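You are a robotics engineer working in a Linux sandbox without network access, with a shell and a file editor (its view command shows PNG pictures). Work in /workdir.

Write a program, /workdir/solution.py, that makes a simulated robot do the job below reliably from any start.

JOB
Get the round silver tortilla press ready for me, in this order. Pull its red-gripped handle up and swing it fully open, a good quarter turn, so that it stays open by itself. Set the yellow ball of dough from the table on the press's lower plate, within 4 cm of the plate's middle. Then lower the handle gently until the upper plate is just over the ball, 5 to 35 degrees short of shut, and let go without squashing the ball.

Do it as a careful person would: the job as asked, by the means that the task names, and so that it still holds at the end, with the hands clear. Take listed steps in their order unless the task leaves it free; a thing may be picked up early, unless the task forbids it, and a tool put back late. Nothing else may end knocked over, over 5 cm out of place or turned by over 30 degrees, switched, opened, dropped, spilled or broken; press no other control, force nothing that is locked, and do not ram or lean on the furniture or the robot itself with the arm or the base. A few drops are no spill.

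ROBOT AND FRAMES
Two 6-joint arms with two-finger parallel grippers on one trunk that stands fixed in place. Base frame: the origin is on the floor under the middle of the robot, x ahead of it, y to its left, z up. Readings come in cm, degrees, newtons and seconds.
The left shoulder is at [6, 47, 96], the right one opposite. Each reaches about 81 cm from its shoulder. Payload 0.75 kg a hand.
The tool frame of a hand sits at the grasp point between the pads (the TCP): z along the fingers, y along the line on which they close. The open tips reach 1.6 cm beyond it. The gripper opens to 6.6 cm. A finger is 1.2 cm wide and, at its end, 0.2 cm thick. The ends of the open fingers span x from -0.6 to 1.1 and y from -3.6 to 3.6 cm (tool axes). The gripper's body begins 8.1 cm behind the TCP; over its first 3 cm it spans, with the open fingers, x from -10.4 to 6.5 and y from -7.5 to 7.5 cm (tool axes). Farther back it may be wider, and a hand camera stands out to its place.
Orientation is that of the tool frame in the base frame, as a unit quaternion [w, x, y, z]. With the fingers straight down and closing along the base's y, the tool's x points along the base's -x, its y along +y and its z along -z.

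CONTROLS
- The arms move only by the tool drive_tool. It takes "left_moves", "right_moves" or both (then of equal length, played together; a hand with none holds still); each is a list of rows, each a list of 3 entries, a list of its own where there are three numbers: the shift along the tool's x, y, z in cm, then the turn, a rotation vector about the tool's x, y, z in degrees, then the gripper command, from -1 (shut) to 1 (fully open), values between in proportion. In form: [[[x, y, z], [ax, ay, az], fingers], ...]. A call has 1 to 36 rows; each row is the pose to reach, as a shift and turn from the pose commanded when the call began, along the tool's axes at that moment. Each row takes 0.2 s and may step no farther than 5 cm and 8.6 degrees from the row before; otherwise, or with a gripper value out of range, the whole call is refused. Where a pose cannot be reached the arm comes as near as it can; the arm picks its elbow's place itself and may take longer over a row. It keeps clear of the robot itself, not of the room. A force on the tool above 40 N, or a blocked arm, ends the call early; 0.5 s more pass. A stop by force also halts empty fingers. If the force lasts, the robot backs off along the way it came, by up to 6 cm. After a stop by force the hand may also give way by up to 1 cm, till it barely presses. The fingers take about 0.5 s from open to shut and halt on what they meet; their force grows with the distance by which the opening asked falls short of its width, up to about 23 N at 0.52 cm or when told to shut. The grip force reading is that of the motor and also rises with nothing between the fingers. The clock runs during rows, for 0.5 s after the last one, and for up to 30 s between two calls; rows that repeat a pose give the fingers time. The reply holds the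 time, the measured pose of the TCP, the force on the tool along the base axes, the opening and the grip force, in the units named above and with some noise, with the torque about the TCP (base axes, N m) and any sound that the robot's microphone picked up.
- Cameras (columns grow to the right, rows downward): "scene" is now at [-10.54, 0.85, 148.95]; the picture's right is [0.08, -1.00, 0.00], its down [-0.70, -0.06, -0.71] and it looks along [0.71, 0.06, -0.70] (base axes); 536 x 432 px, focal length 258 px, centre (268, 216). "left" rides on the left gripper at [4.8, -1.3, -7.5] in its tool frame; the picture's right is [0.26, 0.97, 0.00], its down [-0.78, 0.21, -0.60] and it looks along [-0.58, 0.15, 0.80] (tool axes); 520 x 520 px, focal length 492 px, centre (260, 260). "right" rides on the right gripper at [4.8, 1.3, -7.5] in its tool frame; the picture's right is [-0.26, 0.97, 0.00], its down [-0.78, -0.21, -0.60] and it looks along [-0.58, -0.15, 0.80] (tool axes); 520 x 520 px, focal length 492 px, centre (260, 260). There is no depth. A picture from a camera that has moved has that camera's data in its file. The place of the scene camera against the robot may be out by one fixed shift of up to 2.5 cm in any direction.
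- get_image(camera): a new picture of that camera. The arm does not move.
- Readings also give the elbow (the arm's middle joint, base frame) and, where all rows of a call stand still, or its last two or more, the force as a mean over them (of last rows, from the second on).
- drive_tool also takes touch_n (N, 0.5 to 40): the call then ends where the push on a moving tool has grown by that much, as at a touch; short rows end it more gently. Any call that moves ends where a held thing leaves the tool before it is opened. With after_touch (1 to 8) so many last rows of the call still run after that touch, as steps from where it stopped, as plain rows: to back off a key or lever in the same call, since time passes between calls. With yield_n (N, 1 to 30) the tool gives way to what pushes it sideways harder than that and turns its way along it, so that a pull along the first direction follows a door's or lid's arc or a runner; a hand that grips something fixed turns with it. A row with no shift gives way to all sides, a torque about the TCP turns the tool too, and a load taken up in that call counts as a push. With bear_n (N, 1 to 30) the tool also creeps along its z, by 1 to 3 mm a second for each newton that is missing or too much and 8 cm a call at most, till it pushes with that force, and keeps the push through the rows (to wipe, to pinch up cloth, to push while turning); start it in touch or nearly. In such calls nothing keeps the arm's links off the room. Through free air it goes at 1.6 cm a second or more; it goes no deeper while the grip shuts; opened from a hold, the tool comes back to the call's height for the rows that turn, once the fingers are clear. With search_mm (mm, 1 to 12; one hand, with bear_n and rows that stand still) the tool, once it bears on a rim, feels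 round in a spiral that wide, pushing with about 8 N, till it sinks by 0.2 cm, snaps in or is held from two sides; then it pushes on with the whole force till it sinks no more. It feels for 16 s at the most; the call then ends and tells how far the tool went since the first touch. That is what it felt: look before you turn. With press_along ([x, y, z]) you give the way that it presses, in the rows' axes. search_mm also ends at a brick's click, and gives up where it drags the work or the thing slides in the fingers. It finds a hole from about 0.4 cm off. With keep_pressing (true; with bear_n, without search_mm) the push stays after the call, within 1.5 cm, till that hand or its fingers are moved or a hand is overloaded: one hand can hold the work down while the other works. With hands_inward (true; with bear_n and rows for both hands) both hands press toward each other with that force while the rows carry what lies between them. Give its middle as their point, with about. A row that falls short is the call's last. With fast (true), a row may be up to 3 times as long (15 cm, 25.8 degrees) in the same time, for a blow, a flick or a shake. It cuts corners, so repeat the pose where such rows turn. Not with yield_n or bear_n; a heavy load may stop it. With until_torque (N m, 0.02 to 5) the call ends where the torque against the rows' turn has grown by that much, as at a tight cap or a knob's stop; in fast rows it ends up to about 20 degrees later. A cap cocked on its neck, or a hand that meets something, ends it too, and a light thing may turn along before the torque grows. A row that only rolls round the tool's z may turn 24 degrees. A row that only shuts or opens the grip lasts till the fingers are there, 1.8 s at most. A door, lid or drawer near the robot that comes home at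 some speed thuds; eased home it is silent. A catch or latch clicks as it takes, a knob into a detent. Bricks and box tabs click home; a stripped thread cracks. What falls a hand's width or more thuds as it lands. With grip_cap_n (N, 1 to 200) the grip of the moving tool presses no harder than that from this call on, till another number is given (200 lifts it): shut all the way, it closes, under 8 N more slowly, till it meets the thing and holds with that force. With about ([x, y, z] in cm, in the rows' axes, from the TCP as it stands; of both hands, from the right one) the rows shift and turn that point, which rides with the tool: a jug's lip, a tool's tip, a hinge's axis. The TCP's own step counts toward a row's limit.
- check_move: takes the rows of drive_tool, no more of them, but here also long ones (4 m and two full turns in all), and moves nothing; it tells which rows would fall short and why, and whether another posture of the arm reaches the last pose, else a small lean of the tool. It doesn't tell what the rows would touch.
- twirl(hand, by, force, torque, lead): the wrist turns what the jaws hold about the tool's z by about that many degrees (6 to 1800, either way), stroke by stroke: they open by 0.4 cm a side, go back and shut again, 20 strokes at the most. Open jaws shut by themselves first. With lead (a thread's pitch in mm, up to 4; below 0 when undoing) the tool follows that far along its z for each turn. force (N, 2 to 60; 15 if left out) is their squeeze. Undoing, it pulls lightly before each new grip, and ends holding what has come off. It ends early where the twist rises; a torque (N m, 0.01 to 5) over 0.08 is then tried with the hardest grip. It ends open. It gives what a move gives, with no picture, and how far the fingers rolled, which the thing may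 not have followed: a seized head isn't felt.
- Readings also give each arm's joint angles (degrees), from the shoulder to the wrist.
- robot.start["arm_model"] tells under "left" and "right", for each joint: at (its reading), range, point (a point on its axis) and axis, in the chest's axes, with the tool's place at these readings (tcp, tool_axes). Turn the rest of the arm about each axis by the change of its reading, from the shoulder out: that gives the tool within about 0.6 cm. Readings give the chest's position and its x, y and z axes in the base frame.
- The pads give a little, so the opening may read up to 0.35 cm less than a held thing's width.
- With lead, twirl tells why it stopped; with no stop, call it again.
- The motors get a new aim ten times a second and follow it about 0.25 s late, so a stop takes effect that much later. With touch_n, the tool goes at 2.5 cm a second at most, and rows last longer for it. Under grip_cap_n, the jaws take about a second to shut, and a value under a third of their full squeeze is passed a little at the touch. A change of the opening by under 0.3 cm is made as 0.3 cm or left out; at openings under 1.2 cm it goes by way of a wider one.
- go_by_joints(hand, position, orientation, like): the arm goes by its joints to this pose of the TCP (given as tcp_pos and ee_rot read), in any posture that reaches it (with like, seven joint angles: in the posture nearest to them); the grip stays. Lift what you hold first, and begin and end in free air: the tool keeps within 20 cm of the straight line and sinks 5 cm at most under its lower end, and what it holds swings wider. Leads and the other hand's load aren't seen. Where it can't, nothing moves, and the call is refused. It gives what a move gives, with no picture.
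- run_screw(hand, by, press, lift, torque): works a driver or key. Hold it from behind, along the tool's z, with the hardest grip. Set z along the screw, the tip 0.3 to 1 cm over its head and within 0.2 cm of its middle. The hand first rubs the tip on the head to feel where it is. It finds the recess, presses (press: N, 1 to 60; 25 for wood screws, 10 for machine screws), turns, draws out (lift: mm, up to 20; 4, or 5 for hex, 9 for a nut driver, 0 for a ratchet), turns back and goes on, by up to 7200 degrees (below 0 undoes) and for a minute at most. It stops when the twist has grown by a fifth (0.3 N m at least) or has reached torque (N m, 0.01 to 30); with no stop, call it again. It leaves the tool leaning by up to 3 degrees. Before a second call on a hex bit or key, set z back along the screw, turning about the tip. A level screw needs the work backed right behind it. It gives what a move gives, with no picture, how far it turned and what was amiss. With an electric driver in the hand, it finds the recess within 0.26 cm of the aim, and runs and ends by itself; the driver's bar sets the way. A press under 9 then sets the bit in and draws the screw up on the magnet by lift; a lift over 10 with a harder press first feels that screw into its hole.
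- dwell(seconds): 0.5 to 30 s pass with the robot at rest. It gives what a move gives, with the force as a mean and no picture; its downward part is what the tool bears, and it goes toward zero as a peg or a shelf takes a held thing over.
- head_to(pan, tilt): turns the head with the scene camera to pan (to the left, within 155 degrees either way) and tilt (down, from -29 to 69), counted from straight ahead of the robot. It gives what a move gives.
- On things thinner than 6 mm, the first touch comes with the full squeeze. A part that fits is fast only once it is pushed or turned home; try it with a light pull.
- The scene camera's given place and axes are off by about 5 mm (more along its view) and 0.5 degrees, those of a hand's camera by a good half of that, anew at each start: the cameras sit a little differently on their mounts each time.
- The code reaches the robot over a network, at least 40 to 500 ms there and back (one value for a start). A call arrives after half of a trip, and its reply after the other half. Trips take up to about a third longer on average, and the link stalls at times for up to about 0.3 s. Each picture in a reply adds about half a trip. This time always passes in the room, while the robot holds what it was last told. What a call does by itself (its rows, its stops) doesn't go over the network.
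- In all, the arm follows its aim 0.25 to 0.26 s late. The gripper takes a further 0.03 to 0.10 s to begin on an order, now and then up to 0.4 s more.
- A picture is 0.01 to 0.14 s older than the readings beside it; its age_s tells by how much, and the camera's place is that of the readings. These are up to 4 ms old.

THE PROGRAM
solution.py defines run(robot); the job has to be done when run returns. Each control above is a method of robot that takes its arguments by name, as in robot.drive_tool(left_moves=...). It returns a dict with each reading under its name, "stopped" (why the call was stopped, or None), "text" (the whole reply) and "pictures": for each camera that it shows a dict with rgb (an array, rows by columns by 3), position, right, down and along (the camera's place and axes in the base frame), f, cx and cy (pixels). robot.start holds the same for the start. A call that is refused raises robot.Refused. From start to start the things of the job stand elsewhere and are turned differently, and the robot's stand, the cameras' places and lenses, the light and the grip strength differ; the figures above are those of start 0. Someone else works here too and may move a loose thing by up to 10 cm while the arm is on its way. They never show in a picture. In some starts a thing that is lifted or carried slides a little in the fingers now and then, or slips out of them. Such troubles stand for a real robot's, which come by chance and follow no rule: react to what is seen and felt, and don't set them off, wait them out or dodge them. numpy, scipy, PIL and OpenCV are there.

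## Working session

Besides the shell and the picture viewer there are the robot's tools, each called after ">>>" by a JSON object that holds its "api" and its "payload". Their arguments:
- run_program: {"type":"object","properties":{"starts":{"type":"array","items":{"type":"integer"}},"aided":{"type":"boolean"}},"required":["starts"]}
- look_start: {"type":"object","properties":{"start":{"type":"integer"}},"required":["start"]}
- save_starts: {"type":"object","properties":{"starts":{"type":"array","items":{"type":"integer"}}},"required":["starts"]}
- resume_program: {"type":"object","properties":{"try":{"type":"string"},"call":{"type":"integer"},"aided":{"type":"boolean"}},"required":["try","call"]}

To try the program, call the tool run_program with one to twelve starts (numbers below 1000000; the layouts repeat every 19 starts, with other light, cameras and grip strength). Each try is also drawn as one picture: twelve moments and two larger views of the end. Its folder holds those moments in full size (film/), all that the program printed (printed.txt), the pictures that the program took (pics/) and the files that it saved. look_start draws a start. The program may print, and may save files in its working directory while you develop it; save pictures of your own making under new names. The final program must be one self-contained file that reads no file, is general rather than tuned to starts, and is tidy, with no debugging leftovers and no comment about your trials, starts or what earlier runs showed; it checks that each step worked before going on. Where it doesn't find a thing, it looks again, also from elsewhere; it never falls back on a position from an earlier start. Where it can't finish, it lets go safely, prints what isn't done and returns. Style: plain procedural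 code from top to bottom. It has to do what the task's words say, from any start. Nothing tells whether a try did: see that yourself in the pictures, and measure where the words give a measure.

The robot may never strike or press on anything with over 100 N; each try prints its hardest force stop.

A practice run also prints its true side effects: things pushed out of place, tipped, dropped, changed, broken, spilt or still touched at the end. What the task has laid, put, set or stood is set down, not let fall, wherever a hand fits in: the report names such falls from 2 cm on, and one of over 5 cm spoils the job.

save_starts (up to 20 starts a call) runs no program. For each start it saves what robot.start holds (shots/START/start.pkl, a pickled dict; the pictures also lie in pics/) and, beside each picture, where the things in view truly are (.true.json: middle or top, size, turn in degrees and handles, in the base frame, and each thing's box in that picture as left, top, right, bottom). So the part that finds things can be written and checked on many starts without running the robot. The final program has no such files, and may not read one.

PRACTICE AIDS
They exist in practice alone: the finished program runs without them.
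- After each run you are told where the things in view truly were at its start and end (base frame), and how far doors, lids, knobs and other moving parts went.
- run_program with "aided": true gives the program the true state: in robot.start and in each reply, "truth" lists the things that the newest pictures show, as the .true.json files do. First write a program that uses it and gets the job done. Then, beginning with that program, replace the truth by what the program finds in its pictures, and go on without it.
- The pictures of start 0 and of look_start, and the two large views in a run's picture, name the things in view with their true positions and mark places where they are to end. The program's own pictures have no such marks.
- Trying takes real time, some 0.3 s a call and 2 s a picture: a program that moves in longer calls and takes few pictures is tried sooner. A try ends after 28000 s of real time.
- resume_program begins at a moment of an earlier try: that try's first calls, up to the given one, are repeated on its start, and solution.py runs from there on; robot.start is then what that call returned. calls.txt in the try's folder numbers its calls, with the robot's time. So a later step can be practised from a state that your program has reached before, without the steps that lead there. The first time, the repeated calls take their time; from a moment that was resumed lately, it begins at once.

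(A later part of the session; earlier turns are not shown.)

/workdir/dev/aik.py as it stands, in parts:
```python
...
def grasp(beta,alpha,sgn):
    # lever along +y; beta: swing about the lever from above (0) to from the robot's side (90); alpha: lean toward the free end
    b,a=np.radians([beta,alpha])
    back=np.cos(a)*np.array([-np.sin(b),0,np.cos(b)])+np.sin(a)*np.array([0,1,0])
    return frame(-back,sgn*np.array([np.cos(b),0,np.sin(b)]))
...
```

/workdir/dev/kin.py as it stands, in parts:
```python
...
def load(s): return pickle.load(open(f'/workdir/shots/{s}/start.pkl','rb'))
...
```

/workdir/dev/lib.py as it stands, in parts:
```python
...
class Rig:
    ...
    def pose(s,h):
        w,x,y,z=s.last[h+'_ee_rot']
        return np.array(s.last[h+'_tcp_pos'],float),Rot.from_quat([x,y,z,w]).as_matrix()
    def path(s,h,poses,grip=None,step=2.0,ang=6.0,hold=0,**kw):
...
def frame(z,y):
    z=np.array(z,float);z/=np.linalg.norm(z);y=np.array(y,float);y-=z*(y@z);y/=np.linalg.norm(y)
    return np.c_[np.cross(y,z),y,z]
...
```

View /tmp/m.png

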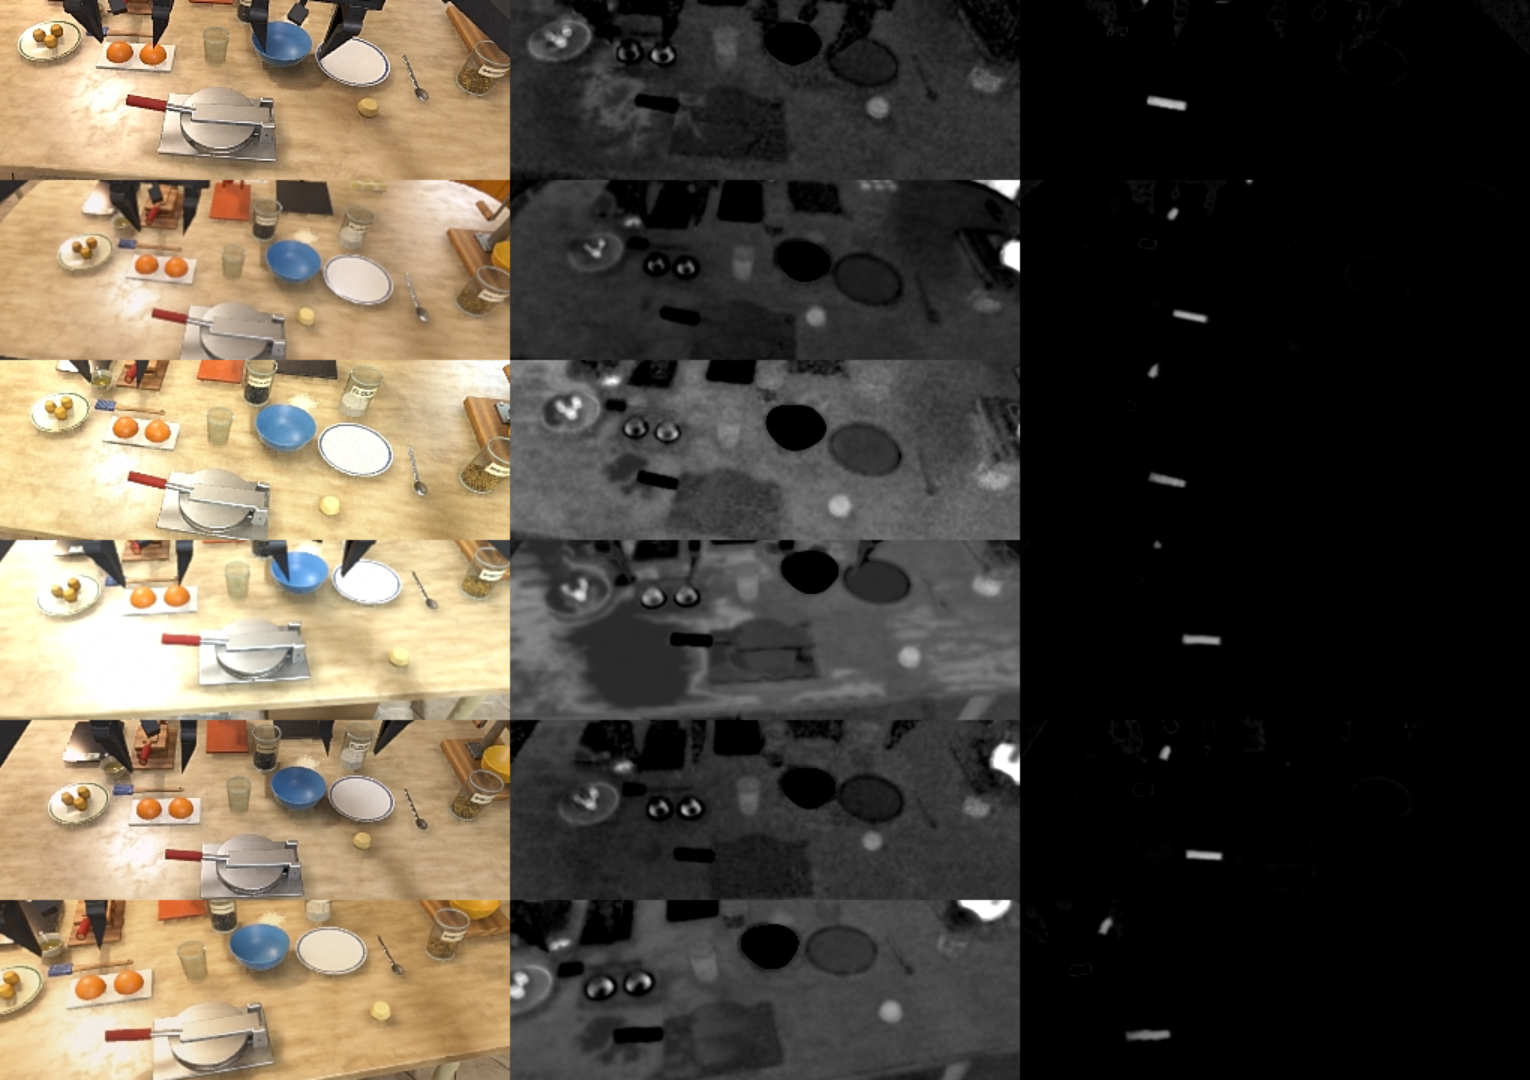

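>>> {"api": "save_starts", "payload": {"starts": [19,20,21,22,23,24,25,27,28,29,30,31,32,33,34,35,36,37,38,39]}}

```text
shots/19: start.pkl, pics/000_scene.true.json, pics/000_right.true.json, pics/000_left.true.json
shots/20: start.pkl, pics/000_scene.true.json, pics/000_right.true.json, pics/000_left.true.json
shots/21: start.pkl, pics/000_scene.true.json, pics/000_right.true.json, pics/000_left.true.json
shots/22: start.pkl, pics/000_scene.true.json, pics/000_right.true.json, pics/000_left.true.json
shots/23: start.pkl, pics/000_scene.true.json, pics/000_right.true.json, pics/000_left.true.json
shots/24: start.pkl, pics/000_scene.true.json, pics/000_right.true.json, pics/000_left.true.json
shots/25: start.pkl, pics/000_scene.true.json, pics/000_right.true.json, pics/000_left.true.json
shots/27: start.pkl, pics/000_scene.true.json, pics/000_right.true.json, pics/000_left.true.json
shots/28: start.pkl, pics/000_scene.true.json, pics/000_right.true.json, pics/000_left.true.json
shots/29: start.pkl, pics/000_scene.true.json, pics/000_right.true.json, pics/000_left.true.json
shots/30: start.pkl, pics/000_scene.true.json, pics/000_right.true.json, pics/000_left.true.json
shots/31: start.pkl, pics/000_scene.true.json, pics/000_right.true.json, pics/000_left.true.json
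shots/32: start.pkl, pics/000_scene.true.json, pics/000_right.true.json, pics/000_left.true.json
shots/33: start.pkl, pics/000_scene.true.json, pics/000_right.true.json, pics/000_left.true.json
shots/34: start.pkl, pics/000_scene.true.json, pics/000_right.true.json, pics/000_left.true.json
shots/35: start.pkl, pics/000_scene.true.json, pics/000_right.true.json, pics/000_left.true.json
shots/36: start.pkl, pics/000_scene.true.json, pics/000_right.true.json, pics/000_left.true.json
shots/37: start.pkl, pics/000_scene.true.json, pics/000_right.true.json, pics/000_left.true.json
shots/38: start.pkl, pics/000_scene.true.json, pics/000_right.true.json, pics/000_left.true.json
shots/39: start.pkl, pics/000_scene.true.json, pics/000_right.true.json, pics/000_left.true.json
```

```bash
cd /workdir/dev; cat > p1_base.py <<'E'
"""Open the tortilla press, set the dough ball on its plate and lower the handle onto it.

Lengths are in cm and angles in degrees. The scene camera gives the rough places and checks
each step; the hand cameras guide the last centimetres of each grasp.
"""
import itertools
from types import SimpleNamespace

import cv2
import numpy as np
from scipy.ndimage import map_coordinates
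from scipy.optimize import least_squares
from scipy.spatial.transform import Rotation

# The press in its own frame: origin on the table under the plate's middle, x along the hinge,
# y toward the handle. The parts of the lever are given as they lie when it is shut.
TABLE_Z = 76.0
BASE = np.array([[-8.5, -12.8, 0.0], [8.5, 12.4, 1.1]])
PLATE_RADIUS = 8.5
PLATE_Z = 2.8
LID_Z = 4.2
PIVOT = np.array([0.0, -10.3, 4.0])
GRIP = np.array([0.0, 16.0, 7.3])
GRIP_SLOPE = 9.5
GRIP_LENGTH = 9.0
GRIP_RADIUS = 1.28
FULLY_OPEN = 105.0
STAYS_UP = 86.0

# The ball is a barrel: (radius, height over its middle) of the rings that span it.
BALL_RINGS = [(1.55, -1.6), (2.15, -0.85), (2.35, 0.0), (2.15, 0.85), (1.55, 1.6)]
BALL_RADIUS = 2.35
BALL_HALF_HEIGHT = 1.6

# The robot. SIDE is the sign of an arm's y, and BODY holds balls (x, y, z, radius) that cover
# an open hand in its tool frame.
SIDE = {"left": 1, "right": -1}
UPPER_ARM = np.hypot(6.0, 30.0)
UPPER_ARM_BEND = np.arctan2(6.0, 30.0)
FOREARM = 30.0
HAND_LENGTH = 19.97
JAW_SPAN = 6.6
BODY = np.array(
    [(0, y * 3.4, 1.2, 0.5) for y in (-1, 1)]
    + [(0, y * 4.0, -1.5, 1.3) for y in (-1, 1)]
    + [(x * 1.2, y * 4.7, -5.0, 1.5) for x in (-1, 1) for y in (-1, 1)]
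    + [(0, y, -9.0, 2.4) for y in (-6, -3, 0, 3, 6)]
    + [(4.8, y, -8.5, 2.0) for y in (-1.0, 1.0)]
    + [(x, 0, -11.5, 2.6) for x in (-5.0, -9.2)]
    + [(0, 0, z, 3.5) for z in (-13, -17, -20)])
DOWN = np.diag([-1.0, 1.0, -1.0])


class NotDone(Exception):
    """A step that could not be finished."""


# ---------------------------------------------------------------- geometry

def turn(axis, degrees):
    """Rotation matrices about one axis, for an angle or an array of angles."""
    angle = np.radians(np.asarray(degrees, float))
    i = "xyz".index(axis)
    j, k = (i + 1) % 3, (i + 2) % 3
    rot = np.zeros(angle.shape + (3, 3))
    rot[..., i, i] = 1.0
    rot[..., j, j] = rot[..., k, k] = np.cos(angle)
    rot[..., k, j] = np.sin(angle)
    rot[..., j, k] = -np.sin(angle)
    return rot


def rotate(rot, vector):
    return (rot @ np.asarray(vector, float)[..., None])[..., 0]


def inverse(rot):
    return np.swapaxes(rot, -1, -2)


def norm(vector):
    return np.linalg.norm(vector, axis=-1)


def as_vector(rot):
    return Rotation.from_matrix(rot).as_rotvec(degrees=True)


def as_matrix(vector):
    return Rotation.from_rotvec(vector, degrees=True).as_matrix()


def ring(radius, z, count=32):
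    angle = np.linspace(0, 2 * np.pi, count, endpoint=False)
    return np.c_[radius * np.cos(angle), radius * np.sin(angle), np.full(count, z)]


def swung(points, angle):
    """Points of the lever, in the press's frame, when it is opened by this angle."""
    return PIVOT + rotate(turn("x", angle), np.asarray(points) - PIVOT)


def from_press(press, points):
    return press.origin + rotate(turn("z", press.yaw), points)


def to_press(press, points):
    return (points - press.origin) @ turn("z", press.yaw)


def grip_axes(press, angle):
    """The grip's axes in the base frame; y runs along it to its free end."""
    return turn("z", press.yaw) @ turn("x", np.asarray(angle) + GRIP_SLOPE)


# ---------------------------------------------------------------- the arm as a model

def shoulder(hand):
    return np.array([6.0, 47.0 * SIDE[hand], 96.0])


def forward(hand, joints):
    """The tool's place and axes for six joint angles."""
    pan, lift, bend, roll, pitch, spin = np.moveaxis(joints, -1, 0)
    sign = -SIDE[hand]
    upper = turn("z", sign * pan) @ turn("y", lift)
    fore = upper @ turn("y", bend)
    rot = fore @ turn("z", sign * roll) @ turn("y", pitch) @ turn("z", sign * spin)
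    wrist = shoulder(hand) + upper @ [6.0, 0.0, 30.0] + FOREARM * fore[..., 2]
    return wrist + HAND_LENGTH * rot[..., 2], rot


def posture(hand, pos, rot):
    """Joint angles for a tool pose, with the wrist's and the elbow's places."""
    wrist = pos - HAND_LENGTH * rot[..., 2]
    x, y, z = np.moveaxis(wrist - shoulder(hand), -1, 0)
    span = np.clip(np.sqrt(x * x + y * y + z * z), 5.0, UPPER_ARM + FOREARM - 1e-3)
    pan, slope = np.degrees(np.arctan2(y, x)), np.arctan2(np.hypot(x, y), z)
    at_shoulder = np.arccos((UPPER_ARM ** 2 + span ** 2 - FOREARM ** 2) / (2 * UPPER_ARM * span))
    at_wrist = np.arccos((FOREARM ** 2 + span ** 2 - UPPER_ARM ** 2) / (2 * FOREARM * span))
    lift = np.degrees(slope - at_shoulder - UPPER_ARM_BEND)
    fore_slope = np.degrees(slope + at_wrist)
    fore = turn("z", pan) @ turn("y", fore_slope)
    rest = inverse(fore) @ rot
    roll = np.degrees(np.arctan2(rest[..., 1, 2], rest[..., 0, 2]))
    pitch = np.degrees(np.arccos(np.clip(rest[..., 2, 2], -1, 1)))
    spin = np.degrees(np.arctan2(rest[..., 2, 1], -rest[..., 2, 0]))
    sign = -SIDE[hand]
    joints = np.stack([sign * pan, lift, fore_slope - lift, sign * roll, pitch, sign * spin], -1)
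    return joints, wrist, wrist - FOREARM * fore[..., 2]


def ease(hand, pos, rot):
    """How easily the arm follows a path (last axis), in cm or the like; below 0 it can't."""
    joints, wrist, _ = posture(hand, pos, rot)
    _, lift, bend, roll, pitch, spin = np.moveaxis(joints, -1, 0)
    margins = [59.8 - norm(wrist - shoulder(hand)), (69 - lift) / 2.5, (165 - bend) / 4,
               (pitch - 12) / 4, (124 - pitch) / 3, (170 - abs(roll)) / 6, (170 - abs(spin)) / 6]
    jump = abs(np.diff(joints, axis=-2)).max(axis=(-1, -2), initial=0)
    return np.where(jump > 100, -9.0, np.min(margins, axis=(0, -1)))


def box_distance(points, low, high):
    return norm(np.maximum(np.maximum(np.asarray(low) - points, points - np.asarray(high)), 0))


def disc_distance(points, low, high):
    outside = np.maximum(norm(points[..., :2]) - PLATE_RADIUS, 0)
    return np.hypot(outside, np.maximum(np.maximum(low - points[..., 2], points[..., 2] - high), 0))


def press_distance(local, angle):
    """Distance of points in the press's frame from the press without its handle."""
    lever = (local - PIVOT) @ turn("x", angle) + PIVOT
    return np.min([box_distance(local, *BASE), disc_distance(local, 0, PLATE_Z),
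                   box_distance(local, [-4.2, -11.8, 0], [4.2, -8.8, 7.0]),
                   disc_distance(lever, PLATE_Z, LID_Z + 0.2),
                   box_distance(lever, [-2.2, -11.0, 4.0], [2.2, 6.0, 5.6])], axis=0)


def clearance(hand, pos, rot, press, angle, purpose):
    """Free space round hand and forearm at each pose.

    At the "handle" the fingers may be at the handle, and at the "ball" they may be near the table
    and the press. On "travel" the hand also keeps above whatever stands behind the press.
    """
    _, wrist, elbow = posture(hand, pos, rot)
    forearm = wrist[..., None, :] + np.linspace(0.2, 1, 5)[:, None] * (elbow - wrist)[..., None, :]
    points = np.concatenate([pos[..., None, :] + BODY[:, :3] @ inverse(rot), forearm], axis=-2)
    radii = np.r_[BODY[:, 3], np.full(5, 3.5)]
    local = to_press(press, points)
    gaps = [local[..., 2], press_distance(local, angle),
            box_distance(points, [-50, -80, 0], [18, 80, 84])]
    if purpose != "handle":
        along = ((local - PIVOT) @ turn("x", angle) + PIVOT - GRIP) @ turn("x", GRIP_SLOPE)
        gaps.append(box_distance(along, [0, -10, 0], [0, GRIP_LENGTH / 2, 0]) - GRIP_RADIUS)
    if purpose == "travel":
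        behind = points - press.origin
        gaps.append(box_distance(behind, [15, -99, 0], [99, 99, 11]))
        gaps.append(box_distance(behind, [27, -99, 0], [99, 99, 45]))
    gap = np.min(gaps, axis=0) - radii
    if purpose == "ball":
        gap[..., :4] += 2.0
    return gap.min(axis=-1)


E
cat > p2_vision.py <<'E'
# ---------------------------------------------------------------- pictures

def project(pic, points):
    offset = np.asarray(points, float) - pic["position"]
    depth = np.maximum(offset @ pic["along"], 0.5)
    return np.stack([pic["cx"] + pic["f"] * (offset @ pic["right"]) / depth,
                     pic["cy"] + pic["f"] * (offset @ pic["down"]) / depth], -1)


def on_level(pic, pixels, z):
    """Where the rays through these pixels meet the height z."""
    pixels = np.asarray(pixels, float)
    ray = (pic["along"] + (pixels[..., :1] - pic["cx"]) / pic["f"] * pic["right"]
           + (pixels[..., 1:] - pic["cy"]) / pic["f"] * pic["down"])
    return pic["position"] + ray * ((z - pic["position"][2]) / ray[..., 2])[..., None]


def sample(image, pixels, outside=0.0):
    return map_coordinates(image, [pixels[..., 1] - 0.5, pixels[..., 0] - 0.5], order=1, cval=outside)


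def log_colours(pic, blur):
    smooth = cv2.GaussianBlur(np.asarray(pic["rgb"], np.float32), (0, 0), blur)
    return np.moveaxis(np.log(smooth + 10.0), -1, 0)


def redness(pic, blur):
    red, green, blue = log_colours(pic, blur)
    return red - green - 1.5 * abs(green - blue)


def yellowness(pic, blur):
    red, green, blue = log_colours(pic, blur)
    return green - blue - 1.5 * abs(red - green)


def press_edges():
    """Short strokes (from, to) along the edges of the base, the plate and the lever."""
    def strokes(corners, counts):
        pairs = zip(corners, np.roll(corners, -1, axis=0), counts)
        line = np.vstack([np.linspace(a, b, n, endpoint=False) for a, b, n in pairs])
        return np.stack([line, np.roll(line, -1, axis=0)], axis=1)

    (x0, y0, _), (x1, y1, z) = BASE
    base = strokes(np.array([[x0, y0, z], [x1, y0, z], [x1, y1, z], [x0, y1, z]]), [14, 20, 14, 20])
    plate = strokes(ring(PLATE_RADIUS, PLATE_Z, 40), [1] * 40)
    lid = strokes(ring(PLATE_RADIUS, LID_Z, 40), [1] * 40)
    rod = np.linspace([0, 6.0, 5.6], [0, 11.5, 6.55], 6)
    rod = np.vstack([np.stack([rod[:-1], rod[1:]], axis=1) + [x, 0, 0] for x in (-0.7, 0.7)])
    return np.vstack([base, plate]), np.vstack([lid, rod])


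def press_match(pic, slopes, red, guesses):
    """How well each guess (x, y, yaw, lever angle) agrees with the edges and the red in a picture."""
    def pixels(points):
        origin = np.c_[guesses[:, :2], np.full(len(guesses), TABLE_Z)]
        return project(pic, origin[:, None] + points @ inverse(turn("z", guesses[:, 2])))

    def lever(points):
        return PIVOT + (points.reshape(-1, 3) - PIVOT) @ inverse(turn("x", guesses[:, 3]))

    fixed, moving = press_edges()
    ends = np.concatenate([pixels(fixed.reshape(-1, 3)), pixels(lever(moving))], axis=1)
    middle, way = (ends[:, ::2] + ends[:, 1::2]) / 2, ends[:, 1::2] - ends[:, ::2]
    way /= norm(way)[..., None] + 1e-9
    strength = 0.0
    for by_row, by_column in slopes:
        dv, du = sample(by_row, middle), sample(by_column, middle)
        across, along = du * way[..., 1] - dv * way[..., 0], du * way[..., 0] + dv * way[..., 1]
        strength = strength + across ** 2 - along ** 2
    strength = np.sqrt(np.maximum(strength, 0))
    edges = (strength / (strength + 0.03)).mean(axis=1)

    axis = GRIP + np.outer([-5.3, 5.3, -3.9, -2.6, -1.3, 0, 1.3, 2.6, 3.9], turn("x", GRIP_SLOPE)[:, 1])
    seen = sample(red, pixels(lever(axis)))
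    return edges, seen[:, 2:].mean(axis=1) - 0.5 * seen[:, :2].mean(axis=1)


def find_press(pic, known=None):
    """The press and its lever's angle in a picture taken from above, or None."""
    red = np.clip(redness(pic, 0.7) / 0.6, 0, 1)
    count, _, stats, centres = cv2.connectedComponentsWithStats((red > 0.55).astype(np.uint8))
    yaws = np.arange(-180, 180, 4.0) if known is None else known.yaw + np.arange(-20, 21, 2.0)
    angles = np.arange(0, FULLY_OPEN + 1, 7.5 if known is None else 2.5)
    yaw, angle = (grid.ravel() for grid in np.meshgrid(yaws, angles))
    grip = rotate(turn("z", yaw), swung(GRIP, angle))
    guesses = [np.empty((0, 4))]
    for i in range(1, count):
        origin = on_level(pic, centres[i] + 0.5, TABLE_Z + grip[:, 2]) - grip
        area = stats[i, cv2.CC_STAT_AREA] * (norm(origin + grip - pic["position"]) / pic["f"]) ** 2
        likely = (area > 7) & (area < 60) & (abs(origin[:, 0] - 45) < 30) & (abs(origin[:, 1]) < 50)
        if known is not None:
            likely &= norm(origin[:, :2] - known.origin[:2]) < 15
        guesses.append(np.c_[origin[:, :2], yaw, angle][likely])
    guesses = np.vstack(guesses)
    if not len(guesses):
        return None

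    def slopes_at(blur):
        r, g, b = log_colours(pic, blur)
        return [np.gradient(0.6 * g), np.gradient(1.5 * (r - b))]

    edges, reds = press_match(pic, slopes_at(1.5), red, guesses)
    slopes, rng, fits = slopes_at(0.9), np.random.default_rng(0), []
    for best in guesses[np.argsort(-edges - 0.3 * reds)[:4]]:
        for spread in np.geomspace(1.0, 0.08, 8):
            tries = best + np.vstack([np.zeros(4), rng.normal(size=(90, 4)) * [0.7, 0.7, 2, 2.5] * spread])
            tries[:, 3] = np.clip(tries[:, 3], -2, FULLY_OPEN + 4)
            edges, reds = press_match(pic, slopes, red, tries)
            i = np.argmax(edges + 0.3 * reds)
            best = tries[i]
        fits.append((edges[i] + 0.3 * reds[i], edges[i], reds[i], *best))
    _, edges, reds, x, y, yaw, angle = max(fits)
    if edges < 0.3 or reds < 0.4:
        return None
    return SimpleNamespace(origin=np.array([x, y, TABLE_Z]), yaw=yaw, angle=angle, match=(edges, reds))


def ball_match(pic, places, hidden=None):
    """How much yellower than its surroundings a ball at each place looks, and the level between."""
    middle = project(pic, places)
    size = BALL_RADIUS * pic["f"] / np.maximum((places - pic["position"]) @ pic["along"], 3.0)
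    blur = float(np.clip(np.median(size) / 12, 0.7, 2.5))
    yellow, light = yellowness(pic, blur), log_colours(pic, blur)[1]
    if hidden is not None:
        yellow[hidden] = np.nan

    def values(image, radius, count):
        return sample(image, middle[:, None] + size[:, None, None] * ring(radius, 0, count)[:, :2], np.nan)

    def quantile(rows, share):
        seen = np.isfinite(rows).sum(axis=1)
        value = np.sort(rows, axis=1)[np.arange(len(rows)), (share * np.maximum(seen - 1, 0)).astype(int)]
        return np.where(seen >= 0.4 * rows.shape[1], value, np.nan)

    inner = np.hstack([values(yellow, 0.25, 5), values(yellow, 0.62, 12)])
    outer = values(yellow, 1.4, 24)
    darker = quantile(values(light, 1.4, 12), 0.5) - quantile(values(light, 0.4, 7), 0.7)
    score = quantile(inner, 0.15) - quantile(outer, 0.85) - 0.5 * np.maximum(darker - 0.15, 0)
    return np.nan_to_num(score, nan=-1.0), (quantile(inner, 0.3) + quantile(outer, 0.6)) / 2


def rest_height(press, places):
    """Height of the ball's middle where it rests at these places: on table, base or lower plate."""
    local = to_press(press, places)
    on_base = np.all((local[..., :2] > BASE[0, :2]) & (local[..., :2] < BASE[1, :2]), axis=-1)
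    floor = np.where(norm(local[..., :2]) < PLATE_RADIUS, PLATE_Z, np.where(on_base, BASE[1, 2], 0.0))
    return press.origin[2] + floor + BALL_HALF_HEIGHT


def find_ball(pic, press):
    """The ball's middle in a picture of the whole table, or None."""
    x, y = np.meshgrid(np.arange(-20, 24, 0.4), np.arange(-56, 40, 0.4))
    places = press.origin + np.c_[x.ravel(), y.ravel(), np.zeros(x.size)]
    places[:, 2] = rest_height(press, places)
    score, _ = ball_match(pic, places)
    best = np.argmax(score)
    if score[best] < 0.08:
        return None
    near = (norm(places[:, :2] - places[best, :2]) < 2) & (score > 0.6 * score[best])
    return np.r_[places[near, :2].mean(axis=0), places[best, 2]]


def finger_mask(pic, pos, rot, opening):
    """The pixels that the hand's own fingers cover, with a margin."""
    mask = np.zeros(pic["rgb"].shape[:2], np.uint8)
    for side in (-1, 1):
        corners = [(x, side * (opening / 2 + y), z)
                   for z, xs, ys in ((1.7, (-0.6, 0.7), (0, 0.25)), (-4.5, (-2.6, 2.8), (0, 2.6)))
                   for x in xs for y in ys]
        pixels = project(pic, pos + np.array(corners) @ rot.T)
        cv2.fillConvexPoly(mask, cv2.convexHull(np.round(pixels).astype(np.int32)), 1)
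    return cv2.dilate(mask, np.ones((35, 35), np.uint8)) > 0


def outline(mask, hidden, seed):
    """Free boundary pixels of the patch of a mask that most overlaps the convex polygon seed."""
    mask = cv2.morphologyEx(mask.astype(np.uint8), cv2.MORPH_OPEN, np.ones((5, 5), np.uint8))
    count, labels = cv2.connectedComponents(mask)
    wanted = cv2.fillConvexPoly(np.zeros_like(mask), cv2.convexHull(np.round(seed).astype(np.int32)), 1)
    overlap = np.bincount(labels[wanted > 0], minlength=count + 1)[1:]
    if overlap.max() < 150:
        return np.empty((0, 2))
    patch = (labels == 1 + np.argmax(overlap)).astype(np.uint8)
    contours, _ = cv2.findContours(patch, cv2.RETR_EXTERNAL, cv2.CHAIN_APPROX_NONE)
    points = max(contours, key=len)[:, 0]
    inside = np.all((points > 3) & (points < np.array(mask.shape[::-1]) - 4), axis=1)
    return points[inside & ~hidden[points[:, 1], points[:, 0]]][::2] + 0.5


def fit_outline(pic, points, shape, start, doubt):
    """Fit the parameters of a convex shape to boundary pixels; also gives the share that fits."""
    def misses(values):
        corners = project(pic, shape(values))
        corners = corners[cv2.convexHull(corners.astype(np.float32), returnPoints=False)[:, 0]]
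        sides = np.roll(corners, -1, axis=0) - corners
        normals = np.c_[sides[:, 1], -sides[:, 0]] / norm(sides)[:, None]
        return (points @ normals.T - (corners * normals).sum(axis=1)).max(axis=1) + 0.5

    values = np.array(start, float)
    for loss, scale in (("soft_l1", 6.0), ("cauchy", 2.0)):
        values = least_squares(lambda v: np.r_[misses(v), 4 * (v - start) / doubt], values,
                               loss=loss, f_scale=scale, x_scale=doubt, max_nfev=40).x
    return values, np.mean(abs(misses(values)) < 4)


def locate_grip(pic, hidden, middle, axes, doubt):
    """The grip's middle and axes from a hand camera, given where it is expected; or None."""
    octagon = ring(GRIP_RADIUS, 0, 8) @ turn("z", 22.5)
    corners = np.vstack([octagon[:, [0, 2, 1]] + [0, end * GRIP_LENGTH / 2, 0] for end in (-1, 1)])

    def leaning(values):
        return axes @ as_matrix([values[3], 0, values[4]])

    def shape(values):
        return values[:3] + corners @ leaning(values).T

    seed = project(pic, middle + np.vstack([corners + [x, 0, z] for x in (-doubt, doubt)
                                            for z in (-doubt, doubt)]) @ axes.T)
    points = outline(redness(pic, 1.0) > 0.3, hidden, seed)
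    if len(points) < 60:
        return None
    values, share = fit_outline(pic, points, shape, np.r_[middle, 0, 0], np.r_[[doubt] * 3, 4, 4])
    if share < 0.7 or norm(values[:3] - middle) > 4 * doubt + 1 or norm(values[3:]) > 25:
        return None
    return values[:3], leaning(values)


def locate_ball(pic, hidden, middle, doubt):
    """The ball's middle from a hand camera, given where it is expected; or None."""
    steps = np.linspace(-1, 1, 21)
    shifts = np.array(list(itertools.product(steps * doubt, steps * doubt, (-1, 0, 1))))
    score, level = ball_match(pic, middle + shifts, hidden)
    best = np.argmax(score)
    if score[best] < 0.05:
        return None
    start = middle + shifts[best]
    barrel = np.vstack([ring(radius, z) for radius, z in BALL_RINGS])
    near = np.zeros(hidden.shape, np.uint8)
    around = np.round(project(pic, start + 1.6 * barrel)).astype(np.int32)
    cv2.fillConvexPoly(near, cv2.convexHull(around), 1)
    points = outline((yellowness(pic, 1.5) > level[best]) & (near > 0), hidden, project(pic, start + barrel / 2))
    if len(points) < 40:
        return None
    found, share = fit_outline(pic, points, lambda v: v + barrel, start, np.full(3, 1.5))
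    return found if share > 0.55 and abs(found[2] - middle[2]) < 4.5 else None


E
cat p1_base.py p2_vision.py > vis.py
cat > t_scene.py <<'E'
import glob,json,pickle,time,sys
from vis import *
import vis
for d in sorted(glob.glob('/workdir/shots/*'),key=lambda s:int(s.split('/')[-1])):
    pic=pickle.load(open(d+'/start.pkl','rb'))['pictures']['scene']
    T={t['name']:t for t in json.load(open(d+'/pics/000_scene.true.json'))['things']}
    t=time.time();p=find_press(pic);t1=time.time()
    if p is None: print(d,'NONE');continue
    b=find_ball(pic,p);O=np.array(T['tortilla press lever']['pivot'])-PIVOT
    x, y = np.meshgrid(np.arange(-20, 24, 0.4), np.arange(-56, 40, 0.4))
    pl = p.origin + np.c_[x.ravel(), y.ravel(), np.zeros(x.size)];pl[:,2]=rest_height(p,pl);sc,_=ball_match(pic,pl)
    far=norm(pl-b)>5 if b is not None else sc>-9
    print(d[15:],(p.origin-O)[:2].round(1),'yaw %.1f ang %.1f'%(p.yaw,p.angle),np.round(p.match,2),'ball rel',b is not None and ((b-T['masa ball']['centre'])-(p.origin-O))[:2].round(1),'score %.2f next %.2f'%(sc.max(),sc[far].max()),(pl[far][sc[far].argmax()]-p.origin).round(0),'%.1fs'%(t1-t))
E
python3 t_scene.py
```

```text
0 [2.  2.6] yaw 0.1 ang -0.7 [0.6 1. ] ball rel [-0.2 -0.8] score 0.15 next 0.03 [ 9. 24.  2.] 0.4s
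1 [0.2 1.9] yaw 0.1 ang -1.5 [0.58 0.99] ball rel [-0.5 -0.8] score 0.14 next 0.03 [19. 36.  2.] 0.3s
2 [0.5 2. ] yaw 0.2 ang -0.8 [0.61 0.97] ball rel [-0.7 -0.7] score 0.17 next 0.05 [22. 27.  2.] 0.5s
3 [ 1.3 -0.6] yaw 0.9 ang -2.0 [0.61 0.94] ball rel [-0.7  0.1] score 0.15 next 0.06 [20. 19.  2.] 0.4s
4 [ 1.4 -1.2] yaw 2.0 ang -2.0 [0.61 0.98] ball rel [-0.6  0.1] score 0.17 next 0.02 [-16.  27.   2.] 0.4s
5 [ 2.2 -0.4] yaw 1.9 ang -2.0 [0.6  0.97] ball rel [-0.8 -0.1] score 0.16 next 0.02 [24.  2.  2.] 0.5s
6 [ 3.5 -0.1] yaw 0.8 ang -2.0 [0.59 0.98] ball rel [-0.4 -1.1] score 0.13 next 0.01 [23.  2.  2.] 0.6s
7 [-0.4 -2. ] yaw 0.1 ang -1.8 [0.57 0.92] ball rel [-0.7 -0.7] score 0.16 next 0.03 [20. 34.  2.] 0.5s
8 [2.2 1.4] yaw 0.8 ang -2.0 [0.61 0.99] ball rel [-0.8 -0.2] score 0.17 next 0.05 [21. 27.  2.] 0.2s
9 [ 2.  -0.2] yaw 0.1 ang -2.0 [0.58 0.97] ball rel [-0.3 -0.7] score 0.15 next 0.11 [22. 28.  2.] 0.2s
10 [ 0.8 -0.4] yaw -0.1 ang -1.7 [0.59 0.87] ball rel [-0.8 -0.4] score 0.17 next 0.03 [24.  2.  2.] 0.3s
11 [ 2.2 -0.8] yaw -0.4 ang -2.0 [0.62 0.94] ball rel [-1.1 -0.2] score 0.14 next 0.03 [-19.  26.   2.] 0.4s
12 [0.6 0.3] yaw -1.6 ang -0.8 [0.59 0.97] ball rel [-0.4 -0.8] score 0.14 next 0.03 [24.  2.  2.] 0.4s
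13 [-0.3  1.4] yaw -1.5 ang -1.1 [0.6  0.98] ball rel [-0.4 -0.3] score 0.14 next 0.02 [22. 28.  2.] 0.6s
14 [-0.7 -1.5] yaw -0.7 ang -2.0 [0.61 0.92] ball rel [-0.4  0.1] score 0.15 next 0.02 [24.  3.  2.] 0.5s
15 [ 1.2 -0.4] yaw 0.7 ang -2.0 [0.59 0.88] ball rel [-0.5 -0.5] score 0.16 next 0.04 [-18. -47.   2.] 0.4s
16 [ 1.1 -2. ] yaw -0.4 ang -1.7 [0.6  0.94] ball rel [-0.4 -0.2] score 0.15 next 0.03 [22.  2.  2.] 0.4s
17 [0.1 0. ] yaw 0.5 ang -1.5 [0.6  0.93] ball rel [-0.3  0.1] score 0.17 next 0.03 [-18. -44.   2.] 0.4s
18 [-2.  -0.1] yaw 1.1 ang -2.0 [0.6  0.98] ball rel [-0.7  0.1] score 0.14 next 0.02 [22.  2.  2.] 0.4s
/workdir/shots/19 NONE
20 [2.9 0.9] yaw 0.1 ang -2.0 [0.6  0.98] ball rel [-0.9 -0.5] score 0.14 next 0.02 [23.  2.  2.] 0.4s
21 [2.8 0.5] yaw 0.8 ang -1.7 [0.59 0.95] ball rel [-0.5 -0.4] score 0.15 next 0.03 [ 8. 24.  2.] 0.4s
22 [0.4 1.1] yaw -0.8 ang -2.0 [0.6 0.9] ball rel [-0.7  0.4] score 0.14 next 0.04 [22.  2.  2.] 0.3s
23 [ 1.9 -2.4] yaw 2.0 ang -1.2 [0.58 0.99] ball rel [-0.6  0.1] score 0.16 next 0.01 [ 9. 15.  2.] 0.3s
24 [2.5 2.2] yaw 0.7 ang -1.8 [0.6  0.91] ball rel [-0.7 -0.7] score 0.13 next 0.02 [-20. -48.   2.] 0.2s
25 [1.8 0.3] yaw -0.2 ang -2.0 [0.58 0.9 ] ball rel [-0.2 -0.9] score 0.17 next 0.02 [ 9. 15.  2.] 0.3s
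27 [ 2.6 -0.3] yaw -0.2 ang -2.0 [0.61 0.94] ball rel [-1.  -0.1] score 0.14 next 0.03 [24.  2.  2.] 0.4s
28 [3.1 0.7] yaw 1.0 ang -1.8 [0.61 0.98] ball rel [-1.  -0.3] score 0.15 next 0.03 [24.  2.  2.] 0.4s
29 [ 4.8 -0.3] yaw 1.0 ang -1.5 [0.55 0.93] ball rel [ 0.1 -1.2] score 0.15 next 0.03 [21. 19.  2.] 0.3s
30 [1.1 1.3] yaw 0.4 ang -1.4 [0.58 0.9 ] ball rel [-0.8 -0.3] score 0.14 next 0.05 [22. 19.  2.] 0.3s
31 [3.5 0.7] yaw 1.1 ang -2.0 [0.6  0.96] ball rel [-0.4 -1. ] score 0.14 next 0.02 [23.  2.  2.] 0.6s
32 [1.2 0.8] yaw -1.6 ang -2.0 [0.6  0.91] ball rel [-0.9  0.1] score 0.16 next 0.06 [21. 18.  2.] 0.4s
33 [2.2 0.5] yaw -0.6 ang -2.0 [0.59 0.94] ball rel [-0.  -0.3] score 0.15 next 0.02 [-0. 19.  2.] 0.5s
34 [ 0.7 -0.3] yaw -0.1 ang -2.0 [0.57 0.86] ball rel [-0.4 -1.2] score 0.15 next 0.03 [24.  2.  2.] 0.5s
35 [ 2.7 -0.7] yaw 0.3 ang -1.1 [0.6 1. ] ball rel [-0.6 -0.4] score 0.15 next 0.02 [-9. 14.  2.] 0.4s
36 [1.3 1. ] yaw 1.3 ang -1.1 [0.59 0.89] ball rel [-0.2 -0.3] score 0.16 next 0.02 [24.  2.  2.] 0.5s
37 [2.  1.3] yaw 0.1 ang -2.0 [0.59 0.95] ball rel [-0.4 -0.2] score 0.14 next 0.03 [-18. -45.   2.] 0.4s
38 [-1.2  1.2] yaw 1.3 ang -1.4 [0.58 1.  ] ball rel [-0.1 -0.9] score 0.15 next 0.05 [21. 19.  2.] 0.4s
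39 [1.5 1. ] yaw 0.9 ang -1.7 [0.6  0.96] ball rel [-0.7 -0.5] score 0.14 next 0.03 [-0. 19.  2.] 0.4s
```

```bash
cd /workdir/dev; cat > show.py <<'E'
import cv2,numpy as np
def draw_press(S,pic,p,k=5,w=70,h=50,centre=None):
    im=cv2.resize(np.ascontiguousarray(pic['rgb']),None,fx=k,fy=k,interpolation=cv2.INTER_CUBIC)
    if p is not None:
        f,m=S.press_edges()
        ax=S.GRIP+np.outer(np.linspace(-4.5,4.5,5),S.turn('x',S.GRIP_SLOPE)[:,1])
        for u in S.project(pic,S.from_press(p,np.vstack([f[:,0],S.swung(m[:,0],p.angle),S.swung(ax,p.angle)]))): cv2.circle(im,tuple(np.round(u*k-.5).astype(int)),1,(0,200,0),-1)
    u=(S.project(pic,centre if centre is not None else p.origin+[0,3,5])*k).astype(int)
    return im[u[1]-h*k:u[1]+h*k,u[0]-w*k:u[0]+w*k]
E
python3 - <<'E'
import sys; sys.path.insert(0,'/workdir/dev')
import vis as S,pickle,cv2,numpy as np
from show import *
o=[]
for s in (19,29,17,5):
    pic=pickle.load(open(f'/workdir/shots/{s}/start.pkl','rb'))['pictures']['scene']
    p=S.find_press(pic)
    o.append(draw_press(S,pic,p,h=35,centre=None if p else [43,3,81]))
    if p is None:
        u=S.project(pic,[43,16,83.3]).astype(int);print(pic['rgb'][u[1]-6:u[1]+7,u[0]].tolist(),S.redness(pic,.7)[u[1]-8:u[1]+8,u[0]].round(2))
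cv2.imwrite('/tmp/m.png',np.vstack([np.hstack(o[:2]),np.hstack(o[2:])])[:,:,::-1])
E
```

```text
[[254, 254, 253], [254, 255, 254], [255, 255, 252], [255, 254, 244], [255, 206, 189], [230, 136, 119], [254, 136, 123], [255, 130, 119], [230, 108, 94], [228, 142, 124], [255, 252, 238], [255, 252, 246], [255, 254, 252]] [-0.    0.   -0.   -0.01 -0.02 -0.01  0.09  0.29  0.44  0.5   0.45  0.22
  0.   -0.03 -0.01 -0.  ]
```

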